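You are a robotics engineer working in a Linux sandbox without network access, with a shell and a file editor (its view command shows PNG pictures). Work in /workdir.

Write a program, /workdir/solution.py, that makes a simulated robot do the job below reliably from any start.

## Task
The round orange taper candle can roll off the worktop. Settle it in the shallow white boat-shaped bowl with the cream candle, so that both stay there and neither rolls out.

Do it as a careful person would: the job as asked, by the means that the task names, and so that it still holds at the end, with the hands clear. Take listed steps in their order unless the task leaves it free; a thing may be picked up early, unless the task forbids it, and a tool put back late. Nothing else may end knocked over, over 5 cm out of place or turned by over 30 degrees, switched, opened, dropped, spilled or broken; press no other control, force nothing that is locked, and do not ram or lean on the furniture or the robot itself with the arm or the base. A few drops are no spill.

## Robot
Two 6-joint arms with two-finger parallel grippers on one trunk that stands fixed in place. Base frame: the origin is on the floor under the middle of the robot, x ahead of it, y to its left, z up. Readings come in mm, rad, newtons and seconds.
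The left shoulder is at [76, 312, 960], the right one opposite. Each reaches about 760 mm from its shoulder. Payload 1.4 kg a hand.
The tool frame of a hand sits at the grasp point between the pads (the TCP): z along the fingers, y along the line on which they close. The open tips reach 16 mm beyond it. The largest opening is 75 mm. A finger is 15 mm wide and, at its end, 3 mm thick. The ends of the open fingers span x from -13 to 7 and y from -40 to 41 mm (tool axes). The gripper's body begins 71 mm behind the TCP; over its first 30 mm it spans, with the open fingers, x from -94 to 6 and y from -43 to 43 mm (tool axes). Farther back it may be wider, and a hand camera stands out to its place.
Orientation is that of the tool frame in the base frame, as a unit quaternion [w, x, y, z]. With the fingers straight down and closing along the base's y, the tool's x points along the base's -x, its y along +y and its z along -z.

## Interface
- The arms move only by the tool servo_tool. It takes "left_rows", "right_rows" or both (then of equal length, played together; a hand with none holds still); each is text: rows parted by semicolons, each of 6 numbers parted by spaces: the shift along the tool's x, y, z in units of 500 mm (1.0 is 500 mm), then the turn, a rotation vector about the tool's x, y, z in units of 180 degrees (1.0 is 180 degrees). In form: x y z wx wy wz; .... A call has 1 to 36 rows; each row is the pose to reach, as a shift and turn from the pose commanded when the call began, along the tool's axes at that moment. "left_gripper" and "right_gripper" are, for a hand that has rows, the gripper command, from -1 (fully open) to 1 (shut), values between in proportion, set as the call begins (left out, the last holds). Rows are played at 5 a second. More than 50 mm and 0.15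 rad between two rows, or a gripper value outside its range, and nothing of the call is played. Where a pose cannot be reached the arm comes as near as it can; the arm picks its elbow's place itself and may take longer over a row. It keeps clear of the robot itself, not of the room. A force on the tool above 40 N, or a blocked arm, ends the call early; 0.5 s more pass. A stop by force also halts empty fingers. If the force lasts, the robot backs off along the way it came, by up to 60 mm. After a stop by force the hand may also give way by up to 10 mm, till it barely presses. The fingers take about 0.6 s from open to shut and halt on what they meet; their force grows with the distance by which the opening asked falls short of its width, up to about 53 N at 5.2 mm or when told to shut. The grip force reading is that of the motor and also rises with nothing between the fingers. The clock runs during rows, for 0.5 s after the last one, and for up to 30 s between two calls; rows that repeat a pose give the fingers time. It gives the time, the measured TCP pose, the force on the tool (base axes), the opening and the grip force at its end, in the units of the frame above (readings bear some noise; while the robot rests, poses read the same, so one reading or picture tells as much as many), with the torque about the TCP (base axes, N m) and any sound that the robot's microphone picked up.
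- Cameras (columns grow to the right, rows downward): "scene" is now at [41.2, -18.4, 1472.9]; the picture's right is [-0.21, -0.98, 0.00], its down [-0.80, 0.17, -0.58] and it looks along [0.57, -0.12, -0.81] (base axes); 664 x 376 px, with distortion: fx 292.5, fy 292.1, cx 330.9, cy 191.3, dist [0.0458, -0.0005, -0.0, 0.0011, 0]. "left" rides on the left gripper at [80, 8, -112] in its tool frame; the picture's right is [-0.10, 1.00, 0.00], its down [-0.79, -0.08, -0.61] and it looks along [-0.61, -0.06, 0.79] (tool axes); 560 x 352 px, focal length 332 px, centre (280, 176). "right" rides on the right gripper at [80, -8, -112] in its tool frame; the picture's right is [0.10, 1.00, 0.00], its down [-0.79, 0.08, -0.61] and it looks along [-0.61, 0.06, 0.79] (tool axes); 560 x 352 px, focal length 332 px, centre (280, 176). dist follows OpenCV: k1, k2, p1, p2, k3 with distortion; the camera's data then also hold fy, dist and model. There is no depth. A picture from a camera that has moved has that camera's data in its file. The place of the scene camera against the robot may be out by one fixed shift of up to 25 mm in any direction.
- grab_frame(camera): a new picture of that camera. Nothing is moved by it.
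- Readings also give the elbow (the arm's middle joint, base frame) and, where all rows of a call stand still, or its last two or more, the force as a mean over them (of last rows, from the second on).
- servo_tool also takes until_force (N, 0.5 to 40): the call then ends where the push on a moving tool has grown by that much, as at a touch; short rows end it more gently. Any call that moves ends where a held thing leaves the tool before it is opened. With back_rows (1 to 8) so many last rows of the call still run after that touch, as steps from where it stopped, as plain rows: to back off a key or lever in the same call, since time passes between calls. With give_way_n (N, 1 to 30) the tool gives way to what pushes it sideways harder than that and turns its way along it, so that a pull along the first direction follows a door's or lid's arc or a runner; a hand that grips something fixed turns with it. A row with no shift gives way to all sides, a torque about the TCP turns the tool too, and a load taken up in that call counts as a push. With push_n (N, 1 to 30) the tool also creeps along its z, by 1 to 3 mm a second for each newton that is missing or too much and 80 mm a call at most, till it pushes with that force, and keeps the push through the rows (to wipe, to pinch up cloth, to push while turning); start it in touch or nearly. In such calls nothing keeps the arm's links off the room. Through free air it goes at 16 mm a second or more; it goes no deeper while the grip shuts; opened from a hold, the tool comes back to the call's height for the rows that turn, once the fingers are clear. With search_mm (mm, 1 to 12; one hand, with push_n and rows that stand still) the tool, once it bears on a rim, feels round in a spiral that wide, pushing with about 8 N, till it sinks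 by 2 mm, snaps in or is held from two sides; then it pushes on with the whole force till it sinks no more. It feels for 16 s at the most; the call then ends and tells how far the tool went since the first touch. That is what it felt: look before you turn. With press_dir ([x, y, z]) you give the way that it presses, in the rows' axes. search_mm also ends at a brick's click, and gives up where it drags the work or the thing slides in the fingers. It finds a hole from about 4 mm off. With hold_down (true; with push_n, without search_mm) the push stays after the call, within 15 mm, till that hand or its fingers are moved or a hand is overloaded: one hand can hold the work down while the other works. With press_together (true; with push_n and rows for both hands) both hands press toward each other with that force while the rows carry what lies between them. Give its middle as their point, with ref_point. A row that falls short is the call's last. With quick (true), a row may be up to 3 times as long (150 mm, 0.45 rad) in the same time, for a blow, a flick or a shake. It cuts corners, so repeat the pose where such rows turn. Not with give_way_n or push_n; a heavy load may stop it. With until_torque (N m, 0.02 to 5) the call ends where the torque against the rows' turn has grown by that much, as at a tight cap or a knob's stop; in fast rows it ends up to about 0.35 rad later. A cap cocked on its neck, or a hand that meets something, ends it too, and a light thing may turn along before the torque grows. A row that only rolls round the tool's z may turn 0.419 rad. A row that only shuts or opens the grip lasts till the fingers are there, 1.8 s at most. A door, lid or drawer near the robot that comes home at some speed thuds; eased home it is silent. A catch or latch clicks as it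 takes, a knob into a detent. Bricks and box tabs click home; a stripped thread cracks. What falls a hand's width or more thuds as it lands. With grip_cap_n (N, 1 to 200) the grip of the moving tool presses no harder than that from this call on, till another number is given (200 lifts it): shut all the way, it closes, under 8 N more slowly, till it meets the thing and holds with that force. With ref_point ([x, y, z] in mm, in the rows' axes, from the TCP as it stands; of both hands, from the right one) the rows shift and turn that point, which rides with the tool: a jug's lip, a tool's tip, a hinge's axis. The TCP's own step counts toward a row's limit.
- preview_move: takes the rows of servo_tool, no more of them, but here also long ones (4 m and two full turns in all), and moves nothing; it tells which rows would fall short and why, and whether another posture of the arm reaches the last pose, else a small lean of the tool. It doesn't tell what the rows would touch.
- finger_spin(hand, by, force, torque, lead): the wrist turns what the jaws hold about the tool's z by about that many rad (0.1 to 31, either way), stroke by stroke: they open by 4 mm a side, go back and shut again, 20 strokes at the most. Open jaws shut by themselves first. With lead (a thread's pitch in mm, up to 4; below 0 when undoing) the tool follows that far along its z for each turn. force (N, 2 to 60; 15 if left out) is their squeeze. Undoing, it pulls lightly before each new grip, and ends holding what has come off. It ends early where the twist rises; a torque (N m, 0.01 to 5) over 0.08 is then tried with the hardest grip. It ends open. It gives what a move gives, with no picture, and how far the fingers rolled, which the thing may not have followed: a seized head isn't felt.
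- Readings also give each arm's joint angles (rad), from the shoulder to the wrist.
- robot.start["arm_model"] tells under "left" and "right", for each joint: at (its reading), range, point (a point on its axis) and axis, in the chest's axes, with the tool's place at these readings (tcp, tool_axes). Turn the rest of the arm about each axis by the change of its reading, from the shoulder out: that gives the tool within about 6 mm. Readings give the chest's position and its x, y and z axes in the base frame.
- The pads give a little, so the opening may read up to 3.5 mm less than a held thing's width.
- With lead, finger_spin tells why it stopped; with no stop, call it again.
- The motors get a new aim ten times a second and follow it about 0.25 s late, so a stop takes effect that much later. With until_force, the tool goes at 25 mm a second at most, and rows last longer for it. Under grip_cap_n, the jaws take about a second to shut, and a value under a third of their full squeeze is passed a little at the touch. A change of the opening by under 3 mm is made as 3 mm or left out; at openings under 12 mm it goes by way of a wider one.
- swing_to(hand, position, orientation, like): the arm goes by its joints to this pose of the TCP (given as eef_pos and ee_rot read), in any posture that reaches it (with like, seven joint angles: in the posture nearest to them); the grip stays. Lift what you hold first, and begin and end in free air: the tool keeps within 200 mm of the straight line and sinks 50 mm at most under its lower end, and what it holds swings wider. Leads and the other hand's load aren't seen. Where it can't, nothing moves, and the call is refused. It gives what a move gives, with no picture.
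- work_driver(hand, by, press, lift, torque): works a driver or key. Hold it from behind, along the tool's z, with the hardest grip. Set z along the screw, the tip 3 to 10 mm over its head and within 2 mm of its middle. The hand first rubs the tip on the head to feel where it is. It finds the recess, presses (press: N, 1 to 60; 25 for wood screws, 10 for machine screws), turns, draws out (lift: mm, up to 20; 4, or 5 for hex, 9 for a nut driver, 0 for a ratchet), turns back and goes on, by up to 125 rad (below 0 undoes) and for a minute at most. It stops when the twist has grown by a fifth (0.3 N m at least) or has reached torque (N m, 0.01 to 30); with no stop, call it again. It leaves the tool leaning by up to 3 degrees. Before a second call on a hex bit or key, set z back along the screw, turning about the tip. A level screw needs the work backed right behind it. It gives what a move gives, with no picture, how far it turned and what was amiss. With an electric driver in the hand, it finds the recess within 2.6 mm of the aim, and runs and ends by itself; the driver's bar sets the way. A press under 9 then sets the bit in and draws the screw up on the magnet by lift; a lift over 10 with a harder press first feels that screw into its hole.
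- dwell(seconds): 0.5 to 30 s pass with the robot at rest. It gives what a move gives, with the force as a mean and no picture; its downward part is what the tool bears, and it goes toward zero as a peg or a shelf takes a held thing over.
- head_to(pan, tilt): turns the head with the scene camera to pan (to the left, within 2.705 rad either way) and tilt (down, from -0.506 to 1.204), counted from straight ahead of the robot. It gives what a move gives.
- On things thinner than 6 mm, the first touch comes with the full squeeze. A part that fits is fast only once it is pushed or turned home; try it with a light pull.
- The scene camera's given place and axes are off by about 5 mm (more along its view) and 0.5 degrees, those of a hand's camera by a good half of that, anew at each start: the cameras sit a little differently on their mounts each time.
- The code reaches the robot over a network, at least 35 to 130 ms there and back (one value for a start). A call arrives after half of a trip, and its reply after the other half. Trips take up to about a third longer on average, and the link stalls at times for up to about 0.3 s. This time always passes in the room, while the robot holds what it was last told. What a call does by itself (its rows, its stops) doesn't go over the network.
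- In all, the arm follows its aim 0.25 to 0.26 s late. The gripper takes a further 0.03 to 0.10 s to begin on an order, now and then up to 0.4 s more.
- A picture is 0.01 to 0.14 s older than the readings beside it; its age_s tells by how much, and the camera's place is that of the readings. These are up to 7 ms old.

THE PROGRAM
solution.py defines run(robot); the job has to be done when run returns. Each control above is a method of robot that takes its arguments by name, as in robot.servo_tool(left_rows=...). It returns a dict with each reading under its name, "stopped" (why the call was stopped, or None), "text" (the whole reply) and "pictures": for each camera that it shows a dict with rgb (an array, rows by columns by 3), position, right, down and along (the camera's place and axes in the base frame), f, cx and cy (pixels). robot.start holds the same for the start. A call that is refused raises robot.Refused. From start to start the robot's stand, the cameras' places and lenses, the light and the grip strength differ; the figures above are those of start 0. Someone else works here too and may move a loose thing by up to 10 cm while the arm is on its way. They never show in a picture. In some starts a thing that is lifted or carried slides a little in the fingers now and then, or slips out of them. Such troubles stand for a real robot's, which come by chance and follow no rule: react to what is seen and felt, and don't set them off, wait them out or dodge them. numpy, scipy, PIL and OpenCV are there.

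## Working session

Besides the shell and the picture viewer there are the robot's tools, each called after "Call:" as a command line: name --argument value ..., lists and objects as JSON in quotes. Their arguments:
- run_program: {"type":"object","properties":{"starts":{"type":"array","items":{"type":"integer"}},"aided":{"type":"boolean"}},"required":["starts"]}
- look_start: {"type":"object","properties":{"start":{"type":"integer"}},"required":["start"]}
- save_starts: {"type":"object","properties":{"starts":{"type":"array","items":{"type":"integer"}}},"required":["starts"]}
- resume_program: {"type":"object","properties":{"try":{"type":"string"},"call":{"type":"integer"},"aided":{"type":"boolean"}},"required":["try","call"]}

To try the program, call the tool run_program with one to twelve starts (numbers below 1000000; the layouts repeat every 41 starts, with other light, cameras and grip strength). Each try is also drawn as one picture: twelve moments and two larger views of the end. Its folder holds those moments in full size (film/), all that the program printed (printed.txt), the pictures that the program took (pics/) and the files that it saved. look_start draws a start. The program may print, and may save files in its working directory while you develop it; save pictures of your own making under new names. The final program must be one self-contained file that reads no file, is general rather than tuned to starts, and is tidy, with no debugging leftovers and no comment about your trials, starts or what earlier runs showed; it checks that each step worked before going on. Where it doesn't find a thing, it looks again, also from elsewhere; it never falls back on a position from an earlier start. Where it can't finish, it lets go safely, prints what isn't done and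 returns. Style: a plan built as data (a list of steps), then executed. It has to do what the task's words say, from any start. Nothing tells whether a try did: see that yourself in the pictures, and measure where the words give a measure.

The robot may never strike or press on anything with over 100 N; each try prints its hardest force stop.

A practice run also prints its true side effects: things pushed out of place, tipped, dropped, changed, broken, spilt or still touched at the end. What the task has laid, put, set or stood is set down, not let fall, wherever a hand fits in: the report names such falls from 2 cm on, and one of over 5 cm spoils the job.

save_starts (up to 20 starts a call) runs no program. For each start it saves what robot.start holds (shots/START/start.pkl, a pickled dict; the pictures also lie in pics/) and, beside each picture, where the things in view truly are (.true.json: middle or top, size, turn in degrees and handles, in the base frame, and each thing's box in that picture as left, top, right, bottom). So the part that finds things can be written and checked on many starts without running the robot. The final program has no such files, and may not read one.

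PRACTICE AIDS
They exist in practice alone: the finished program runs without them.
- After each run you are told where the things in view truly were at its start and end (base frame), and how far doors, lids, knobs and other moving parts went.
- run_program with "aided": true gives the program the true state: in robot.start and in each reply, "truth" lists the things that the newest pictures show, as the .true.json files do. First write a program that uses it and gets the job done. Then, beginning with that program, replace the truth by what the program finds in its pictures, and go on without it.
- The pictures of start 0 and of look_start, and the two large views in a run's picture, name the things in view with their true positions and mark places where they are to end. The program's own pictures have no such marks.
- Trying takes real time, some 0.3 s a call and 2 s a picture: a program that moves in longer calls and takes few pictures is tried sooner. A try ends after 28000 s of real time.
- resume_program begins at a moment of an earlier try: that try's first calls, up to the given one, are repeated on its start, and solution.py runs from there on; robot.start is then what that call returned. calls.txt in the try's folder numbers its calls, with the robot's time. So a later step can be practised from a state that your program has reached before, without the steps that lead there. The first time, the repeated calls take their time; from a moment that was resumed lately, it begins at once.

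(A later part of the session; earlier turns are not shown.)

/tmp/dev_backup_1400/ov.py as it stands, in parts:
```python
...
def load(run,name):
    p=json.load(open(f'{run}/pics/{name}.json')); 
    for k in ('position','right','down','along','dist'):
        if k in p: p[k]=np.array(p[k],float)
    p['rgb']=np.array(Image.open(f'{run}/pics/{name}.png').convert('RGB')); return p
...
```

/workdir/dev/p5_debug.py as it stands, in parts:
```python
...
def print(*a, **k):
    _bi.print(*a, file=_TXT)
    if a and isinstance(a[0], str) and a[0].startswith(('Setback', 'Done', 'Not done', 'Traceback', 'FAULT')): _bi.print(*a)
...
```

```bash
cd /workdir && ls runs/013_start100 && cut -c1-260 runs/013_start100/dbg.txt | grep -v plan_route | head -110
```

```text
calls.txt
dbg.txt
film
film.png
log.pkl
pics
printed.txt
solution.py
survey
   #0 scene t=0 bo:80/0.96 ca:64/0.97 cr:64/1.00 wo:35/1.00 h [932.7] bowl [ 683.2 -207.3   53.1] cand [ 516.1   43.8  941.3 -178.8   -1.4] inbowl [100.3 284.5   8.6 128.2  -1.4]  
calibrate right
    send (19, 'err', array([-0.6, -1.1,  0.2]), 'F', [1.0, 1.0, 0.6], 'gap', 74.9) (0.0s)
   #1 scene t=12 bo:63/0.98 ca:64/0.95 cr:64/1.00 wo:44/1.00 h [932.] bowl [ 682.3 -206.7   52.9] cand [ 515.4   44.4  940.6 -178.9   -1.4] inbowl [ 99.8 284.6   8.6 128.2  -1.4]  
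   #2 right t=12 bo:65/0.97 ca:36/1.00 cr:64/0.83 wo!:11/1.00 h [927.9] bowl [ 689.3 -205.    52.2] cand [ 526.5   46.8  936.6 -178.7   -1.4] inbowl [ 99.1 283.    8.7 129.1  -1.4]  
    plan_bowl (('right', True), array([ 29.5,   0. , -14.3,   0. , -40. ]), array([  16.6,  -18.1,   54.3, -170.8,   -5. ,   42. ]), np.float64(7.3), 'J', array([-0. , -0.1, -0.1, -1.4,  0. ,  3.6])) (13.4s)
reach right [ 29.5   0.  -14.3   0.  -40. ]
    set_fingers (('right', 42.0), 42.0, 0.1) (0.0s)
    goal_lying (array([ 36.7,  56.9,  36. ,  48.8, 105.9,  29.5]), np.float64(6.1)) (0.0s)
    send (19, 'err', array([-0.8, -0.7, -1.8]), 'F', [-5.8, -5.5, -2.1], 'gap', 42.0) (0.0s)
   #3 scene t=37 bo:54/1.00 ca:30/0.97 cr:52/1.00 wo:27/0.96 h [927.6] bowl [ 689.2 -205.    52.2] cand [ 524.8   46.8  936.3 -178.5   -1.4] inbowl [ 98.4 284.2   8.6 129.2  -1.4]  
   #4 right t=37 bo:18/0.89 ca:40/1.00 cr!:0/0.00 wo!:0/0.00 h [923.9] bowl [ 688.3 -204.8   52.4] cand [ 523.1   47.5  932.5 -179.2   -1.4] inbowl [ 99.3 284.8   8.6 128.3  -1.4]  
    goal_lying (array([ 37.4,  57.4,  36.1,  49.5, 107.3,  29.9]), np.float64(4.3)) (0.0s)
    send (9, 'err', array([-0.4,  0.1,  0.5]), 'F', [-6.6, -4.9, -1.7], 'gap', 42.0) (0.0s)
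    send (3, 'err', array([ 0. , -0.3,  2.6]), 'F', [-1.9, -0.3, 0.3], 'gap', 42.0) (0.0s)
    send (3, 'err', array([ 0.4, -0. ,  1. ]), 'F', [-3.3, -2.5, -0.2], 'gap', 42.0) (0.0s)
   #5 scene t=44 bo:66/0.98 ca!:3/1.00 cr:64/1.00 wo:30/1.00 h [923.8] bowl [ 688.3 -205.1   52.4] cand [ 523.2   47.6  932.4 -179.3   -1.4] inbowl [ 99.4 285.    8.6 128.4  -1.4]  
   #6 right t=44 bo!:12/0.33 ca:45/1.00 cr!:0/0.00 wo!:0/0.00 h [923.8] bowl [ 688.2 -205.3   52.3] cand [ 525.4   46.2  932.4 -179.6   -1.4] inbowl [ 99.6 282.6   8.6 128.1  -1.4]  
    goal_lying (array([ 37.1,  58.1,  34.8,  50.1, 107.3,  29.9]), np.float64(4.6)) (0.0s)
    send (7, 'err', array([-2.9,  0.6, -1.3]), 'F', [-7.2, -5.3, -0.9], 'gap', 42.0) (0.0s)
    send (3, 'err', array([-1.3,  1.8,  3.5]), 'F', [-4.8, -1.8, 0.1], 'gap', 42.0) (0.0s)
    send (3, 'err', array([-0.2,  1.4,  2.7]), 'F', [-6.7, -3.4, 1.5], 'gap', 42.0) (0.0s)
    send (3, 'err', array([0.5, 0.3, 3.8]), 'F', [-0.1, 2.4, 5.5], 'gap', 42.0) (0.0s)
   #7 scene t=53 bo:80/0.95 ca!:9/1.00 cr:64/1.00 wo:33/1.00 h [923.8] bowl [ 688.1 -205.3   52.3] cand [ 525.4   46.3  932.4 -179.6   -1.4] inbowl [ 99.7 282.5   8.6 128.1  -1.4]  
   #8 right t=53 bo!:9/0.33 ca:46/0.98 cr!:0/0.00 wo!:0/0.00 h [923.7] bowl [ 688.1 -205.4   52.3] cand [ 526.7   46.1  932.3 -179.6   -1.3] inbowl [100.4 281.4   8.6 128.1  -1.3]  
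    goal_lying (array([ 36.7,  57.5,  36.2,  48.9, 106.4,  30.1]), np.float64(5.5)) (0.0s)
    send (3, 'err', array([-1.3,  2.2,  3.2]), 'F', [-6.0, -2.3, 3.8], 'gap', 42.0) (0.0s)
    send (3, 'err', array([-0.9,  1.7,  3.6]), 'F', [-5.7, -1.9, 4.4], 'gap', 42.0) (0.0s)
   #9 scene t=57 bo:80/0.95 ca!:9/1.00 cr:64/1.00 wo:33/1.00 h [923.7] bowl [ 688.  -205.4   52.3] cand [ 526.8   46.2  932.3 -179.6   -1.3] inbowl [100.3 281.4   8.6 128.1  -1.3]  
   #10 right t=57 bo!:9/0.33 ca:46/0.98 cr!:0/0.00 wo!:0/0.00 h [923.7] bowl [ 688.  -205.4   52.3] cand [ 527.    46.   932.2 -179.7   -1.3] inbowl [100.3 281.1   8.5 128.1  -1.3]  
    goal_lying (array([ 36.7,  57.7,  35.9,  49. , 106.4,  30.1]), np.float64(5.8)) (0.0s)
    send (3, 'err', array([-1.9,  1.8,  3.2]), 'F', [-1.0, 4.0, 8.5], 'gap', 42.0) (0.0s)
   #11 scene t=60 bo:80/0.94 ca!:12/0.83 cr:64/0.98 wo:32/1.00 h [923.7] bowl [ 687.9 -205.3   52.2] cand [ 527.    46.   932.2 -179.7   -1.3] inbowl [100.1 281.1   8.5 128.1  -1.3]  
   #12 right t=60 bo!:9/0.33 ca:46/0.98 cr!:0/0.00 wo!:0/0.00 h [923.7] bowl [ 687.8 -205.3   52.2] cand [ 527.5   45.7  932.2 -179.7   -1.3] inbowl [100.2 280.4   8.4 128.1  -1.3]  
Setback: the fingers are not round the candle
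open_up right
    set_fingers (('right', 42.0), 42.0, 0.1) (0.0s)
withdraw right
    send (3, 'err', array([ 1.2, -1.2, -4.5]), 'F', [-4.4, -0.5, 3.0], 'gap', 42.0) (0.0s)
    send (3, 'err', array([ 0.5, -0.6, -3.3]), 'F', [-4.5, -0.6, 0.9], 'gap', 42.0) (0.0s)
    send (15, 'err', array([  6.4,  -5.4, -24.3]), 'F', [0.3, -0.2, -2.2], 'gap', 42.0) (0.0s)
stand_by right
    send (20, 'err', array([-4.7, -2.2,  7.3]), 'F', [1.5, 1.6, 0.5], 'gap', 42.0) (0.0s)
survey
   #13 scene t=78 bo:66/1.00 ca:64/0.97 cr:64/1.00 wo:46/1.00 h [923.7] bowl [ 687.9 -205.7   52.1] cand [ 524.    47.3  932.  -179.2   -1.3] inbowl [ 99.1 284.6   8.4 128.6  -1.3]  
   #14 right t=78 bo:57/0.91 ca:25/1.00 cr:64/0.84 wo:14/1.00 h [924.3] bowl [ 687.  -205.7   51.9] cand [ 524.6   47.5  932.7 -179.2   -1.4] inbowl [ 99.  284.1   8.4 128.9  -1.4]  
    plan_bowl (('right', True), array([ 30.1,   0. , -14.8,   0. , -40. ]), array([ 16.6, -18.1,  54. , 189.5,  -5.2,  40.9]), np.float64(5.9), 'J', array([ 0.4, -0.7, -0.1, -0.6,  0.7,  3.8])) (13.1s)
reach right [ 30.1   0.  -14.8   0.  -40. ]
    set_fingers (('right', 42.0), 42.0, 0.1) (0.0s)
    goal_lying (array([ 37.2,  58.5,  34. ,  50.3, 107.4,  29.4]), np.float64(5.7)) (0.0s)
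    send (19, 'err', array([-4.6, -2.8, -6.1]), 'F', [-4.5, -5.2, -3.1], 'gap', 42.0) (0.0s)
   #15 scene t=100 bo:60/0.97 ca:15/0.87 cr:64/0.98 wo:28/1.00 h [924.3] bowl [ 687.1 -205.9   51.9] cand [ 523.2   47.6  932.6 -179.2   -1.4] inbowl [ 98.1 285.4   8.4 129.   -1.4]  
   #16 right t=100 bo:15/0.93 ca:44/1.00 cr!:0/0.00 wo!:0/0.00 h [924.6] bowl [ 687.1 -205.8   51.8] cand [ 522.9   48.   932.8 -179.5   -1.3] inbowl [ 98.  286.    8.2 128.7  -1.3]  
    goal_lying (array([ 37.2,  57.9,  35.2,  49.9, 107.1,  29.9]), np.float64(5.7)) (0.0s)
    send (9, 'err', array([0.3, 0.7, 0.8]), 'F', [-6.1, -4.2, -0.7], 'gap', 42.0) (0.0s)
    send (3, 'err', array([ 0.9,  0.7, -0.7]), 'F', [-6.3, -3.3, -1.5], 'gap', 42.0) (0.0s)
   #17 scene t=105 bo:68/0.99 ca!:3/0.67 cr:64/0.98 wo:30/1.00 h [924.6] bowl [ 687.1 -206.    51.8] cand [ 523.    48.   932.8 -179.5   -1.3] inbowl [ 97.9 286.1   8.2 128.8  -1.3]  
   #18 right t=105 bo!:11/0.36 ca:44/1.00 cr!:0/0.00 wo!:0/0.00 h [924.6] bowl [ 687.1 -206.1   51.7] cand [ 525.4   46.9  932.8 -179.8   -1.3] inbowl [ 98.5 283.6   8.2 128.5  -1.3]  
    goal_lying (array([ 36.7,  57.3,  36.4,  48.8, 106.4,  30.2]), np.float64(6.4)) (0.0s)
    send (7, 'err', array([0.1, 0.6, 1.8]), 'F', [0.4, 1.2, 1.6], 'gap', 42.0) (0.0s)
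    send (3, 'err', array([0.7, 0.6, 4.4]), 'F', [0.5, 1.5, 2.2], 'gap', 42.0) (0.0s)
    send (3, 'err', array([0.4, 0.7, 4.2]), 'F', [1.3, 1.5, 3.5], 'gap', 42.0) (0.0s)
    send (3, 'err', array([ 0.2, -0.3,  3.7]), 'F', [-3.7, 0.0, 3.5], 'gap', 42.0) (0.0s)
   #19 scene t=113 bo:80/0.96 ca!:13/0.85 cr:64/1.00 wo:33/1.00 h [924.6] bowl [ 687.  -206.    51.7] cand [ 525.4   46.9  932.8 -179.8   -1.3] inbowl [ 98.6 283.5   8.2 128.5  -1.3]  
   #20 right t=113 bo!:9/0.33 ca:45/0.98 cr!:0/0.00 wo!:0/0.00 h [924.6] bowl [ 687.  -206.    51.7] cand [ 526.2   47.1  932.8 -179.7   -1.3] inbowl [ 99.2 283.    8.2 128.5  -1.3]  
    goal_lying (array([ 36.7,  57.9,  35.4,  49.2, 106.3,  30.1]), np.float64(6.8)) (0.0s)
    send (3, 'err', array([0. , 0. , 4.6]), 'F', [-0.8, -0.2, 4.0], 'gap', 42.0) (0.0s)
    send (3, 'err', array([-0.1,  0.2,  3.2]), 'F', [-4.1, -2.6, 4.5], 'gap', 42.0) (0.0s)
    send (3, 'err', array([ 0. , -0.3,  3. ]), 'F', [1.1, 2.9, 7.1], 'gap', 42.0) (0.0s)
   #21 scene t=119 bo:80/0.95 ca!:13/0.85 cr:64/1.00 wo:32/1.00 h [924.7] bowl [ 686.8 -206.    51.7] cand [ 526.2   47.1  932.9 -179.7   -1.3] inbowl [ 99.2 282.9   8.2 128.6  -1.3]  
   #22 right t=119 bo!:9/0.33 ca:45/0.98 cr!:0/0.00 wo!:0/0.00 h [924.7] bowl [ 686.8 -206.    51.7] cand [ 525.8   47.3  932.8 -179.7   -1.3] inbowl [ 99.  283.4   8.1 128.6  -1.3]  
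    goal_lying (array([ 36.7,  57.9,  35.5,  49.3, 106.3,  30.1]), np.float64(7.0)) (0.0s)
    send (3, 'err', array([0.1, 0.9, 3.3]), 'F', [-4.3, -2.4, 5.5], 'gap', 42.0) (0.0s)
    send (3, 'err', array([-0.1, -0.1,  3.4]), 'F', [-2.1, 0.1, 8.3], 'gap', 42.0) (0.0s)
    send (3, 'err', array([ 0.5, -0.5,  3.1]), 'F', [-4.0, -1.7, 7.6], 'gap', 42.0) (0.0s)
    send (3, 'err', array([-0.2,  0.3,  3.6]), 'F', [-6.2, -3.0, 7.4], 'gap', 42.0) (0.0s)
    send (3, 'err', array([-0.1,  0.3,  3.2]), 'F', [-7.4, -3.8, 7.8], 'gap', 42.0) (0.0s)
   #23 scene t=129 bo:80/0.95 ca!:8/1.00 cr:64/1.00 wo:32/0.97 h [924.7] bowl [ 686.7 -206.    51.7] cand [ 525.8   47.3  932.8 -179.7   -1.3] inbowl [ 99.  283.3   8.1 128.6  -1.3]  
   #24 right t=129 bo!:8/0.38 ca:45/0.98 cr!:0/0.00 wo!:0/0.00 h [924.7] bowl [ 686.7 -206.1   51.7] cand [ 525.1   47.6  932.7 -179.7   -1.3] inbowl [ 98.8 284.1   8.  128.6  -1.3]  
Setback: the fingers are not round the candle
open_up right
    set_fingers (('right', 42.0), 42.0, 0.0) (0.0s)
withdraw right
    send (3, 'err', array([-0.1, -0.1, -4.8]), 'F', [0.7, 2.2, 8.2], 'gap', 42.0) (0.0s)
    send (3, 'err', array([ 0.1,  0.8, -4.7]), 'F', [-4.0, -0.8, 4.7], 'gap', 42.0) (0.0s)
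    send (15, 'err', array([  1.5,  -1.8, -37.9]), 'F', [4.6, 3.3, 1.1], 'gap', 42.0) (0.0s)
stand_by right
    send (22, 'err', array([ 0. , -3.3,  9. ]), 'F', [2.2, 1.8, 2.6], 'gap', 42.0) (0.0s)
survey
   #25 scene t=145 bo:66/0.98 ca:64/1.00 cr:64/1.00 wo:46/1.00 h [924.8] bowl [ 686.7 -206.    51.7] cand [ 522.9   47.1  932.7 -179.6   -1.3] inbowl [ 97.  285.4   7.9 128.7  -1.3]  
   #26 right t=145 bo:57/0.91 ca:23/1.00 cr:64/0.80 wo!:13/1.00 h [925.] bowl [ 686.5 -206.    51.6] cand [ 523.8   47.2  933.  -179.6   -1.3] inbowl [ 97.6 284.7   8.  128.8  -1.3]  
    plan_bowl (('right', True), array([ 30.1,   0. , -14.8,   0. , -40. ]), array([  16.8,  -18.1,   54. , -170.3,   -5.2,   40.8]), np.float64(7.3), 'J', array([ 0.5, -1. , -0. , -0.4,  0.8,  4. ])) (12.2s)
reach right [ 30.1   0.  -14.8   0.  -40. ]
    set_fingers (('right', 42.0), 42.0, 0.1) (0.0s)
    goal_lying (array([ 37.2,  58.6,  34. ,  50.5, 107.5,  29.7]), np.float64(7.1)) (0.0s)
    send (19, 'err', array([-3. , -0.4, -4.9]), 'F', [1.6, 0.7, 0.4], 'gap', 42.0) (0.0s)
   #27 scene t=167 bo:60/0.98 ca!:5/1.00 cr:64/1.00 wo:27/0.96 h [925.] bowl [ 686.5 -206.1   51.6] cand [ 524.    47.2  933.  -179.6   -1.3] inbowl [ 97.5 284.7   8.  128.8  -1.3]  
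   #28 right t=167 bo:14/1.00 ca:44/1.00 cr!:0/0.00 wo!:0/0.00 h [924.9] bowl [ 686.6 -206.1   51.6] cand [ 523.2   47.1  932.8 -179.9   -1.3] inbowl [ 97.  285.3   7.9 128.5  -1.3]  
    goal_lying (array([ 37.2,  57.7,  35.7,  49.6, 107.4,  30.2]), np.float64(6.6)) (0.0s)
    send (9, 'err', array([-1.9,  0.4,  0.6]), 'F', [-5.9, -4.7, -1.8], 'gap', 42.0) (0.0s)
    send (3, 'err', array([1.5, 1.2, 2.5]), 'F', [-4.5, -3.5, -0.1], 'gap', 42.0) (0.0s)
    send (3, 'err', array([ 1.2,  1. , -2.7]), 'F', [-7.0, -5.3, -2.7], 'gap', 42.0) (0.0s)
    send (3, 'err', array([ 0. ,  0. , -2.7]), 'F', [4.0, 3.7, 1.6], 'gap', 42.0) (0.0s)
    send (3, 'err', array([-0.4, -0.3, -1.3]), 'F', [-1.1, 0.0, -2.3], 'gap', 42.0) (0.0s)
   #29 scene t=177 bo:69/0.99 ca!:0/0.00 cr:64/0.98 wo:31/1.00 h [924.9] bowl [ 686.6 -206.1   51.5] cand [ 523.2   47.2  932.8 -179.9   -1.3] inbowl [ 96.8 285.5   7.9 128.5  -1.3]  
   #30 right t=177 bo!:11/0.36 ca:45/1.00 cr!:0/0.00 wo!:0/0.00 h [924.9] bowl [ 686.6 -206.1   51.5] cand [526.1  46.  932.9 179.8  -1.3] inbowl [ 97.5 282.5   8.  128.3  -1.3]  
    goal_lying (array([ 36.9,  58.4,  34.1,  50.3, 107.4,  30.2]), np.float64(6.8)) (0.0s)
    send (7, 'err', array([-1.2, -2.1,  4.3]), 'F', [-2.4, -1.0, 0.2], 'gap', 42.0) (0.0s)
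    send (3, 'err', array([0.4, 0.5, 3.4]), 'F', [-6.5, -3.8, 0.4], 'gap', 42.0) (0.0s)
```

View /workdir/runs/013_start100/film.png

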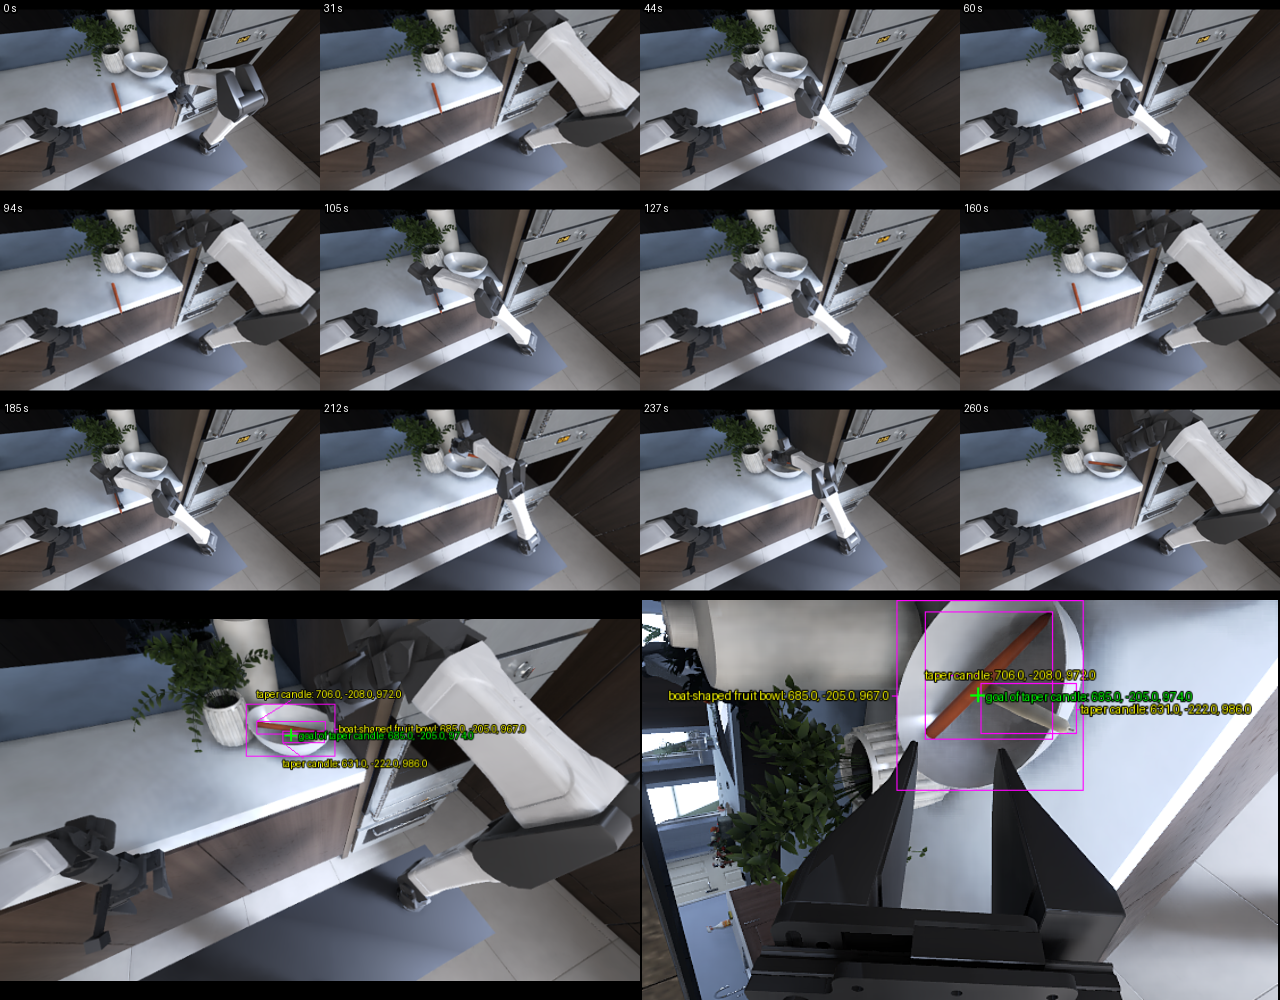

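```bash
cd /workdir && for s in 100 102 103 106 107 111 101; do echo == $s; sed -n '/^lower_into_bowl/,/^stand_by/p' runs/013_start$s/dbg.txt | grep -v -E "plan_route|scene t=|set_fingers|open_up" | sed -E "s/ \([0-9.]+s\)//; s/array//g; s/np.float64//g; s/, 'gap'.*//; s/wo!?:[0-9/.]+ h \[[0-9. ]+\]//; s/cand \[[^]]*\]//; s/ +/ /g; s/goal_in_bowl \(\([^)]*\)/goal/" | cut -c1-170; done
```

```text
== 100
lower_into_bowl right [ 16.8 -18.1 54. -170.3 -5.2 40.8]
 goal, ([ 16. , -22.8, 50.2, -169.9, -5.9, 40.6]), (-0.2))
 send (29, 'err', ([-3.1, -2.6, -8.8]), 'F', [8.4, 2.1, 3.8]
 #40 right t=212 bo:24/0.96 ca:27/1.00 cr!:0/0.00 bowl [ 686.8 -205.9 51.6] inbowl [ -26.6 2.5 140.3 -179.3 -4.4] hold [ 35.3 -1.2 -16.8 0.2 -40.5] 
 goal, ([ 15.7, -22.8, 49.9, -170. , -5.8, 40. ]), (-0.4))
 send (8, 'err', ([0.7, 0.6, 5.8]), 'F', [0.4, 0.1, 1.6]
 #42 right t=218 bo:16/0.75 ca:28/0.96 cr!:8/0.00 bowl [ 686.5 -205.8 51.6] inbowl [ 15.4 -22.4 90.1 -172.6 -7.7] hold [ 32.8 -2. -15. 0.3 -40.6] 
 goal, ([ 14.8, -20.6, 51.9, -172. , -4.7, 39.3]), (-0.1))
 send (10, 'err', ([2.2, 1.4, 3.5]), 'F', [-6.2, -1.6, -0.2]
 send (3, 'err', ([-0.2, 1.2, 7.1]), 'F', [-5.9, -1.4, 1.1]
 send (3, 'err', ([ 0.2, -0.8, 7. ]), 'F', [-5.1, -0.3, 1.1]
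 #44 right t=227 bo:16/1.00 ca:29/0.97 cr:20/0.80 bowl [ 687.6 -204.9 51.5] inbowl [ 14.5 -21.8 59.1 -171.5 -5.2] hold [ 32.4 -1.7 -14.4 0.2 -40.9] 
 goal, ([ 15.5, -19.3, 53.3, -170.4, -4.2, 40.7]), (0.0))
 send (4, 'err', ([ 2.6, -0.2, 1.6]), 'F', [-1.1, -0.6, 2.2]
 send (3, 'err', ([ 0.7, -0.3, 5.8]), 'F', [-6.7, -1.8, 2.5]
 send (3, 'err', ([ 0.8, -0.9, 4.6]), 'F', [-9.2, -1.4, 1.9]
 send (3, 'err', ([ 1.4, -2.6, 3.7]), 'F', [-2.0, -0.9, 5.6]
 #46 right t=237 bo:17/0.94 ca:28/1.00 cr!:21/0.19 bowl [ 687.5 -204.2 51.4] inbowl [ 17. -24.5 57.3 -170.4 -5. ] hold [ 32.7 -1. -14.5 0.2 -40.8] 
release right
withdraw right
 send (3, 'err', ([-0.7, 0.9, -3.1]), 'F', [5.9, 0.3, -0.1]
 send (3, 'err', ([-0.3, -0.1, -3. ]), 'F', [-2.5, -0.9, -1.7]
 send (15, 'err', ([ 1.8, -0. , -5. ]), 'F', [1.9, 0.2, -1.3]
stand_by right
== 102
lower_into_bowl right [ 7.2 -19. 52.9 -175.3 0.8 33.1]
 goal, ([ 7.3, -18.7, 52.6, -175.4, 0.9, 32. ]), (-0.1))
 send (32, 'err', ([ -2.2, -1.8, -12.7]), 'F', [7.2, 3.1, 3.2]
 #12 right t=79 bo:21/0.95 ca:26/1.00 cr:19/1.00 bowl [ 634.2 -153.9 51.9] inbowl [ -24.8 -14. 141.9 -179.5 4.2] hold [ 29.1 -0.1 -14.3 -0.6 -39.7] 
 goal, ([ 6.9, -20. , 51.9, -175.3, 0.7, 31.9]), (-0.2))
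 send (7, 'err', ([0.6, 0.2, 7.9]), 'F', [-1.8, 0.2, 0.0]
 #14 right t=87 bo:18/0.94 ca:27/1.00 cr!:11/1.00 bowl [ 634. -153.6 51.9] inbowl [ -0.1 -22.6 94.8 -177.1 -0.6] hold [ 28.4 -0.6 -13.9 -0. -39.8] 
 goal, ([ 6.9, -19.9, 52.6, -175.5, 1. , 31.8]), (-0.1))
 send (11, 'err', ([ 1.4, -0.7, 6.3]), 'F', [-15.1, -4.5, -4.0]
 send (3, 'err', ([-0.4, 0.1, 9.3]), 'F', [-8.6, -2.7, 1.1]
 #16 right t=96 bo:17/0.88 ca:26/1.00 cr:17/0.94 bowl [ 634.5 -153.1 51.8] inbowl [ 5.8 -20. 62. -176. 0.8] hold [ 29.7 0. -14. 0.2 -40.2] 
 goal, ([ 6.7, -20.2, 52.1, -175.1, 0.9, 31.7]), (-0.2))
 send (4, 'err', ([ 0.6, -0.6, 4.4]), 'F', [-10.0, -3.4, 1.2]
 send (3, 'err', ([ 0.9, -0.1, 6. ]), 'F', [-5.7, -1.9, 2.8]
 send (3, 'err', ([ 1.8, -2. , 2.2]), 'F', [-9.1, -3.3, 2.3]
 send (3, 'err', ([ 0.6, -2.6, 1. ]), 'F', [-9.8, -5.0, 2.5]
 send (3, 'err', ([ 0.4, -1.8, 0.5]), 'F', [-8.3, -5.1, 2.8]
 send (3, 'err', ([-0.1, -0. , 1.5]), 'F', [-4.5, -3.2, 5.0]
 #18 right t=108 bo:17/0.59 ca:26/1.00 cr:18/0.89 bowl [ 634.5 -151.8 51.7] inbowl [ 10.8 -24.2 53.2 -173.9 -1.8] hold [ 27.2 0.2 -11. 0.5 -37.1] 
release right
withdraw right
 send (3, 'err', ([ -0.3, 11.2, -27. ]), 'F', [7.1, 1.5, 2.0]
 send (15, 'err', ([ 0.1, 0.7, -7.1]), 'F', [0.4, 0.1, -1.2]
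stand_by right
== 103
lower_into_bowl right [ 9.9 -27. 47. -177.7 -7.1 27.3]
 goal, ([ 11.3, -24.2, 49.7, -178. , -6.5, 27.5]), (-0.3))
 send (26, 'err', ([-4.8, -1.7, -2.8]), 'F', [-3.9, 0.0, -2.4]
 #12 right t=69 bo:26/0.85 ca:25/1.00 cr!:0/0.00 bowl [ 635.4 -202.6 52. ] inbowl [-22.2 10.1 145.6 174.7 -7.5] hold [ 33.6 0.2 -14.6 0.3 -38.1] 
 goal, ([ 10.4, -25.7, 48.3, -177.2, -6.3, 27.5]), (-0.5))
 send (8, 'err', ([1.4, 0.2, 1.1]), 'F', [0.0, 0.1, 1.1]
 #14 right t=76 bo:22/0.91 ca:26/1.00 cr!:10/1.00 bowl [ 635.3 -202.5 51.9] inbowl [ 4.8 -24.1 83.5 -178.6 -7.2] hold [ 34.5 0.4 -14.9 0.5 -38.8] 
 goal, ([ 9.9, -26. , 48.4, -177.4, -5.9, 28. ]), (-0.5))
 send (9, 'err', ([ 1.2, -0.3, 6.1]), 'F', [0.0, 0.4, 1.2]
 send (3, 'err', ([-0.3, -0.4, 9. ]), 'F', [-8.7, -1.3, 0.9]
 send (3, 'err', ([2. , 0.4, 8.1]), 'F', [-8.4, -1.5, 0.7]
 #16 right t=85 bo:18/0.56 ca:26/1.00 cr:18/0.94 bowl [ 635.2 -201.5 51.8] inbowl [ 10.5 -30. 57.6 -176.5 -6.8] hold [ 34.1 0.2 -15.4 0.3 -38.9] 
release right
withdraw right
 send (3, 'err', ([ 0.2, -0.3, -4.3]), 'F', [7.0, 1.2, 1.1]
 send (3, 'err', ([ 0.5, -0.9, -4.2]), 'F', [-0.7, -0.3, -2.0]
 send (15, 'err', ([1. , 2.3, 2.3]), 'F', [6.4, 1.2, 0.9]
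stand_by right
== 106
lower_into_bowl right [ 16.4 -18.5 54.5 -170.4 -5.1 38.7]
 goal, ([ 16.2, -17.6, 54. , -171.6, -4.9, 36.6]), (0.1))
 send (25, 'err', ([-4.2, 0.4, -8.1]), 'F', [-3.4, -1.2, -2.5]
 #12 right t=76 bo:26/0.92 ca:28/1.00 cr!:0/0.00 bowl [ 685.5 -201. 51.9] inbowl [ -23.8 15.9 145.4 -179.8 -2.9] hold [ 29.4 -0.4 -12.5 0.3 -39.5] 
 goal, ([ 16.1, -17.9, 53.8, -171.7, -4.9, 36.7]), (-0.0))
 send (8, 'err', ([1.4, 2.1, 5.1]), 'F', [-4.9, -1.0, -2.3]
 #14 right t=84 bo:19/0.95 ca:26/1.00 cr!:11/1.00 bowl [ 685.7 -200.8 51.9] inbowl [ 11.7 -21. 91.6 -173.2 -6.4] hold [ 29.9 -0.2 -13. 0.5 -39.6] 
 goal, ([ 15.8, -18.7, 53.3, -171.7, -4.9, 36.7]), (-0.0))
 send (10, 'err', ([0.3, 0. , 1.9]), 'F', [-0.9, 0.8, 1.2]
 send (3, 'err', ([0.5, 0.5, 3.6]), 'F', [-1.4, -0.3, 0.5]
 send (3, 'err', ([ 2.3, -0.7, 2.3]), 'F', [4.5, 0.4, 2.8]
 #16 right t=93 bo:17/0.88 ca:26/1.00 cr:19/0.95 bowl [ 686.3 -200. 51.7] inbowl [ 15.9 -21.9 56.3 -170.9 -5.8] hold [ 30.3 -0.3 -13.5 0.5 -39.1] 
release right
withdraw right
 send (3, 'err', ([-0.8, -0.4, 1.8]), 'F', [2.3, 0.1, 1.1]
 send (3, 'err', ([ 0.2, 1. , -3.7]), 'F', [-6.1, -1.1, -1.6]
 send (3, 'err', ([-0.2, 0.3, -0.1]), 'F', [0.2, 0.4, 0.4]
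 send (15, 'err', ([ 2.8, -2.4, -2.8]), 'F', [6.8, -0.1, 2.1]
stand_by right
== 107
lower_into_bowl right [ 10.6 -17.5 53.6 -174.4 -1. 36.9]
 goal, ([ 10.2, -16.9, 53.8, -174.4, -0.3, 33.9]), (0.0))
 send (26, 'err', ([-4.5, -1.9, -1.1]), 'F', [0.6, 0.7, 0.3]
 #12 right t=72 bo:28/0.96 ca:28/1.00 cr!:0/0.00 bowl [ 635.7 -155.4 51.4] inbowl [ -24.7 16.4 152.7 -179.1 -1.3] hold [ 26.5 -0.4 -12.4 0.4 -40.1] 
 goal, ([ 10.4, -16.1, 54.5, -175.2, -0.2, 30.7]), (0.5))
 send (8, 'err', ([-0.6, 0.6, 9.7]), 'F', [-2.9, -0.4, 0.1]
 #14 right t=79 bo:21/0.90 ca:26/1.00 cr!:11/1.00 bowl [ 635.9 -155.3 51.4] inbowl [ 1.1 -20.7 98.2 -176.1 -1.6] hold [ 26.9 -1.4 -12.7 0.6 -40. ] 
 goal, ([ 9.8, -16.9, 54. , -175.4, -0.1, 30.2]), (0.0))
 send (11, 'err', ([ 0.6, -1.4, 3.6]), 'F', [-2.7, -1.5, 1.3]
 send (3, 'err', ([-0.4, 0.2, 7.8]), 'F', [-4.9, -1.5, 1.8]
 send (3, 'err', ([1.4, 0.2, 6.1]), 'F', [-8.7, -3.3, 0.9]
 send (3, 'err', ([ 1.1, -1.2, 4.9]), 'F', [-10.3, -4.3, 1.0]
 #16 right t=90 bo:16/0.75 ca:28/1.00 cr:17/0.88 bowl [ 636.3 -153.8 51. ] inbowl [ 8.6 -21. 59.1 -174.7 -0.5] hold [ 27.1 -0.4 -12.2 0.6 -39.5] 
 goal, ([ 9.6, -17.2, 53.7, -175.4, -0.2, 31.6]), (-0.0))
 send (6, 'err', ([-0.4, -2.8, -5.8]), 'F', [-3.6, -1.8, 4.8]
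 send (3, 'err', ([ 0.5, -1.6, -1.7]), 'F', [-0.6, -2.6, 1.9]
 send (3, 'err', ([-0. , -0. , -0.9]), 'F', [2.4, -0.8, 4.1]
 #18 right t=99 bo:17/0.94 ca:27/1.00 cr:17/0.94 bowl [ 636.4 -153.3 50.7] inbowl [ 8.1 -18.7 52.7 -174.3 -1.2] hold [ 27.1 -0.9 -11.2 0.7 -37.6] 
release right
withdraw right
 send (3, 'err', ([ 0.2, 1.4, -5.4]), 'F', [-5.7, -2.6, -2.2]
 send (3, 'err', ([ 1.5, 0.9, -2.9]), 'F', [2.1, 0.4, 1.3]
 send (15, 'err', ([ 2. , 0.3, -6.2]), 'F', [7.1, 1.4, 1.8]
stand_by right
== 111
lower_into_bowl right [ 9.6 -19.3 53.7 -173.3 0.3 33.5]
 goal, ([ 9.6, -16.3, 53.8, -174.6, 0.2, 30.3]), (0.1))
 send (28, 'err', ([-4.3, 0.3, -4.7]), 'F', [0.9, 0.9, -0.6]
 #12 right t=74 bo:27/0.93 ca:29/0.93 cr!:0/0.00 bowl [ 638.6 -155.8 51.6] inbowl [-17.8 20.1 135.4 176.5 -2. ] hold [ 28.5 -1.9 -10.8 0.1 -38.8] 
 goal, ([ 8.5, -18.8, 52.4, -174.3, 0.2, 30.3]), (-0.1))
 send (7, 'err', ([1.4, 0. , 8.6]), 'F', [-2.2, -0.4, -0.4]
 #14 right t=80 bo:22/0.86 ca:27/1.00 cr!:12/1.00 bowl [ 638.7 -155.6 51.6] inbowl [ 1.1 -19.7 93.9 -176.2 -1.8] hold [ 28.8 -1. -10.4 0.2 -38.8] 
 goal, ([ 8.5, -19.7, 52.1, -174.3, 0.1, 30.4]), (-0.2))
 send (10, 'err', ([0.5, 0.2, 3. ]), 'F', [-7.6, -1.3, -1.5]
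 send (3, 'err', ([ 0.2, -0.1, 7.4]), 'F', [-6.1, -2.0, 0.8]
 send (3, 'err', ([-0.1, -1. , 6.7]), 'F', [-5.6, -1.8, 1.9]
 #16 right t=90 bo:17/0.82 ca:27/1.00 cr:18/0.89 bowl [ 638.7 -155.4 51.5] inbowl [ 8.2 -21.2 59.3 -174. -0. ] hold [ 29.5 -1. -10.2 0.1 -38.9] 
 goal, ([ 8. , -20.3, 52. , -174.5, 0.1, 30.4]), (-0.2))
 send (3, 'err', ([0.1, 1.3, 1.2]), 'F', [-2.6, -1.5, 4.4]
 send (3, 'err', ([0.6, 0.2, 5.4]), 'F', [-9.0, -2.3, 1.2]
 send (3, 'err', ([ 1. , -0.2, 3.6]), 'F', [-10.1, -3.4, 2.1]
 send (3, 'err', ([-0.2, -0. , 3.6]), 'F', [-12.5, -4.5, 1.6]
 send (3, 'err', ([ 0. , -1.3, 2.2]), 'F', [-12.1, -4.4, 2.2]
 #18 right t=102 bo:17/0.59 ca:27/1.00 cr:18/0.89 bowl [ 638.4 -154.2 51.2] inbowl [ 8.9 -23.1 54.7 -173.9 -0.5] hold [ 29.2 -1.2 -10.1 -0. -38.3] 
release right
withdraw right
 send (3, 'err', ([ 1. , -0.1, -6.4]), 'F', [8.2, 2.0, 2.1]
 send (3, 'err', ([-0.7, -0.2, -0.3]), 'F', [0.6, 0.7, -1.1]
 send (15, 'err', ([ 1.6, -0.2, -0.3]), 'F', [2.6, 0.6, 0.3]
stand_by right
== 101
lower_into_bowl right [ 14.1 -26.7 48. -175.7 -9.4 25.9]
 goal, ([ 14. , -26.7, 47.1, -176. , -9.2, 25.9]), (-0.7))
 send (27, 'err', ([-4.6, 1.8, 2.4]), 'F', [-5.5, -0.7, -1.9]
 #12 right t=77 bo:26/0.96 ca:25/1.00 cr!:0/0.00 bowl [ 630.9 -205.7 52. ] inbowl [ -11.9 14.9 149.6 -179. -7.2] hold [ 27.2 -0.8 -9. 0.1 -31.1] 
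 goal, ([ 14.5, -26.7, 47.6, -175.2, -9.2, 25.9]), (-0.6))
 send (8, 'err', ([ 1.4, -0.7, -0.8]), 'F', [0.1, 1.0, 1.6]
 #14 right t=83 bo:20/0.90 ca:24/1.00 cr!:10/0.00 bowl [ 631. -205.4 51.9] inbowl [ 6.5 -22. 79.4 -177.2 -10.2] hold [ 28.7 -0.1 -9.5 0.2 -31.2] 
 goal, ([ 14.5, -26.8, 47.7, -175.3, -9.2, 25.9]), (-0.6))
 send (9, 'err', ([-0.2, 0.1, 5.4]), 'F', [-7.0, -1.5, -0.4]
 send (3, 'err', ([-0.1, 1. , 9.8]), 'F', [-5.2, -0.6, 2.5]
 #16 right t=92 bo:18/0.83 ca:25/1.00 cr:18/0.89 bowl [ 632.2 -204.2 51.8] inbowl [ 13.7 -26.6 58.5 -175. -8.6] hold [ 27.8 -0.3 -8.9 0.1 -32. ] 
release right
withdraw right
 send (3, 'err', ([ 1.5, 1.4, -3.6]), 'F', [-0.8, -0.7, 0.8]
 send (3, 'err', ([ 1.2, 0.6, -2. ]), 'F', [2.5, 0.9, 0.9]
 send (15, 'err', ([ 4. , -1.5, -5.6]), 'F', [6.8, 1.1, 1.6]
stand_by right
```

```bash
cd /workdir && sed -n 30,60p runs/013_start102/calls.txt | cut -c1-260; python - <<'E'
import pickle,numpy as np
np.set_printoptions(precision=1,suppress=True,linewidth=200)
st,log=pickle.load(open('runs/013_start102/log.pkl','rb'))
for i,e in enumerate(log):
    r=e['reading']
    if e['camera']=='right': print(i,r['t'],r['right_eef_pos'],np.degrees(r['right_joint angles']))
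print([k for k in r], r.get('text'))
E
```

```text
30 80.2 s grab_frame
31 86.6 s servo_tool
32 86.7 s grab_frame
33 87.7 s grab_frame
34 94.2 s servo_tool
35 95.5 s servo_tool
36 95.6 s grab_frame
37 96.4 s grab_frame
38 101.7 s servo_tool
39 102.9 s servo_tool
40 104.2 s servo_tool
41 105.4 s servo_tool
42 106.7 s servo_tool
43 107.9 s servo_tool
44 108.0 s grab_frame
45 108.8 s grab_frame
46 111.7 s servo_tool
47 112.9 s servo_tool
48 116.6 s servo_tool
49 122.7 s servo_tool
50 122.9 s grab_frame
51 123.7 s grab_frame
52 128.1 s dwell
53 128.2 s grab_frame
54 129.0 s grab_frame
2 13.4 [399.8, -243.5, 1216.4] [ 25.2  -8.9   0.   75.5  66.5 108.7 -75.3]
4 37.0 [461.6, 98.1, 996.7] [ 49.9  44.7   0.   45.7  53.4 117.6  41.3]
6 50.0 [481.2, 105.3, 972.4] [ 48.5  49.6   0.   42.5  51.2 116.1  41.2]
8 56.4 [500.7, 105.7, 953.4] [ 47.   52.8   0.   41.6  47.9 115.4  40.5]
10 67.0 [492.4, 101.4, 983.8] [ 47.3  52.4   0.   35.1  55.1 115.3  40.7]
12 79.0 [642.5, -154.5, 1087.3] [ 19.2  36.5   0.   51.2  37.   96.6 -53.9]
14 86.6 [663.7, -141.3, 1041.6] [ 17.3  41.4   0.   52.   31.8  88.  -50. ]
16 95.5 [667.5, -134.3, 1006.6] [ 17.2  44.5   0.   52.4  30.9  85.7 -49.5]
18 107.9 [671.9, -134.3, 998.4] [ 16.9  46.3   0.   50.7  31.5  85.1 -49.9]
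20 122.7 [394.6, -253.4, 1243.0] [ 22.9  -4.8   0.   62.6  74.7 106.8 -69.3]
22 128.1 [394.5, -253.6, 1242.9] [ 22.9  -4.8   0.   62.7  74.7 106.8 -69.3]
['stopped', 'text', 't', 'left_eef_pos', 'left_ee_rot', 'left_wrist_force', 'left_mean force', 'left_ft_torque', 'left_finger_gap', 'left_finger_force', 'left_joint angles', 'left_elbow', 'right_eef_pos', 'right_ee_rot', 'right_wrist_force', 'right_mean force', 'right_ft_torque', 'right_finger_gap', 'right_finger_force', 'right_joint angles', 'right_elbow', 'chest position', 'chest axes', 'head pan, tilt'] t: 128.1
left_eef_pos: [306.5, 300.8, 885.6]
left_ee_rot: [0.002, 0.003, 1.0, 0.003]
left_wrist_force: [0.6, -0.3, -0.8]
left_mean force: [-0.08, 0.04, 0.03]
left_ft_torque: [-0.01, -0.01, 0.02]
left_finger_gap: 75.1
left_finger_force: 0.1
left_joint angles: [0.002, 0.136, 0.0, 2.063, 0.937, 1.576, -0.005]
left_elbow: [116.0, 299.8, 1221.9]
right_eef_pos: [394.5, -253.6, 1242.9]
right_ee_rot: [0.313, -0.612, 0.67, -0.28]
right_wrist_force: [1.2, 2.2, 1.7]
right_mean force: [1.23, 1.38, 2.44]
right_ft_torque: [0.05, -0.03, 0.04]
right_finger_gap: 31.8
right_finger_force: 0.1
right_joint angles: [0.4, -0.084, 0.0, 1.094, 1.304, 1.864, -1.21]
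right_elbow: [57.9, -301.0, 1223.2]
chest position: [-0.1, 0.1, 960.0]
chest axes: [[1.0, 0.0, 0.0], [0.0, 1.0, 0.0], [0.0, 0.0, 1.0]]
head pan, tilt: [-0.07, 0.733]
```

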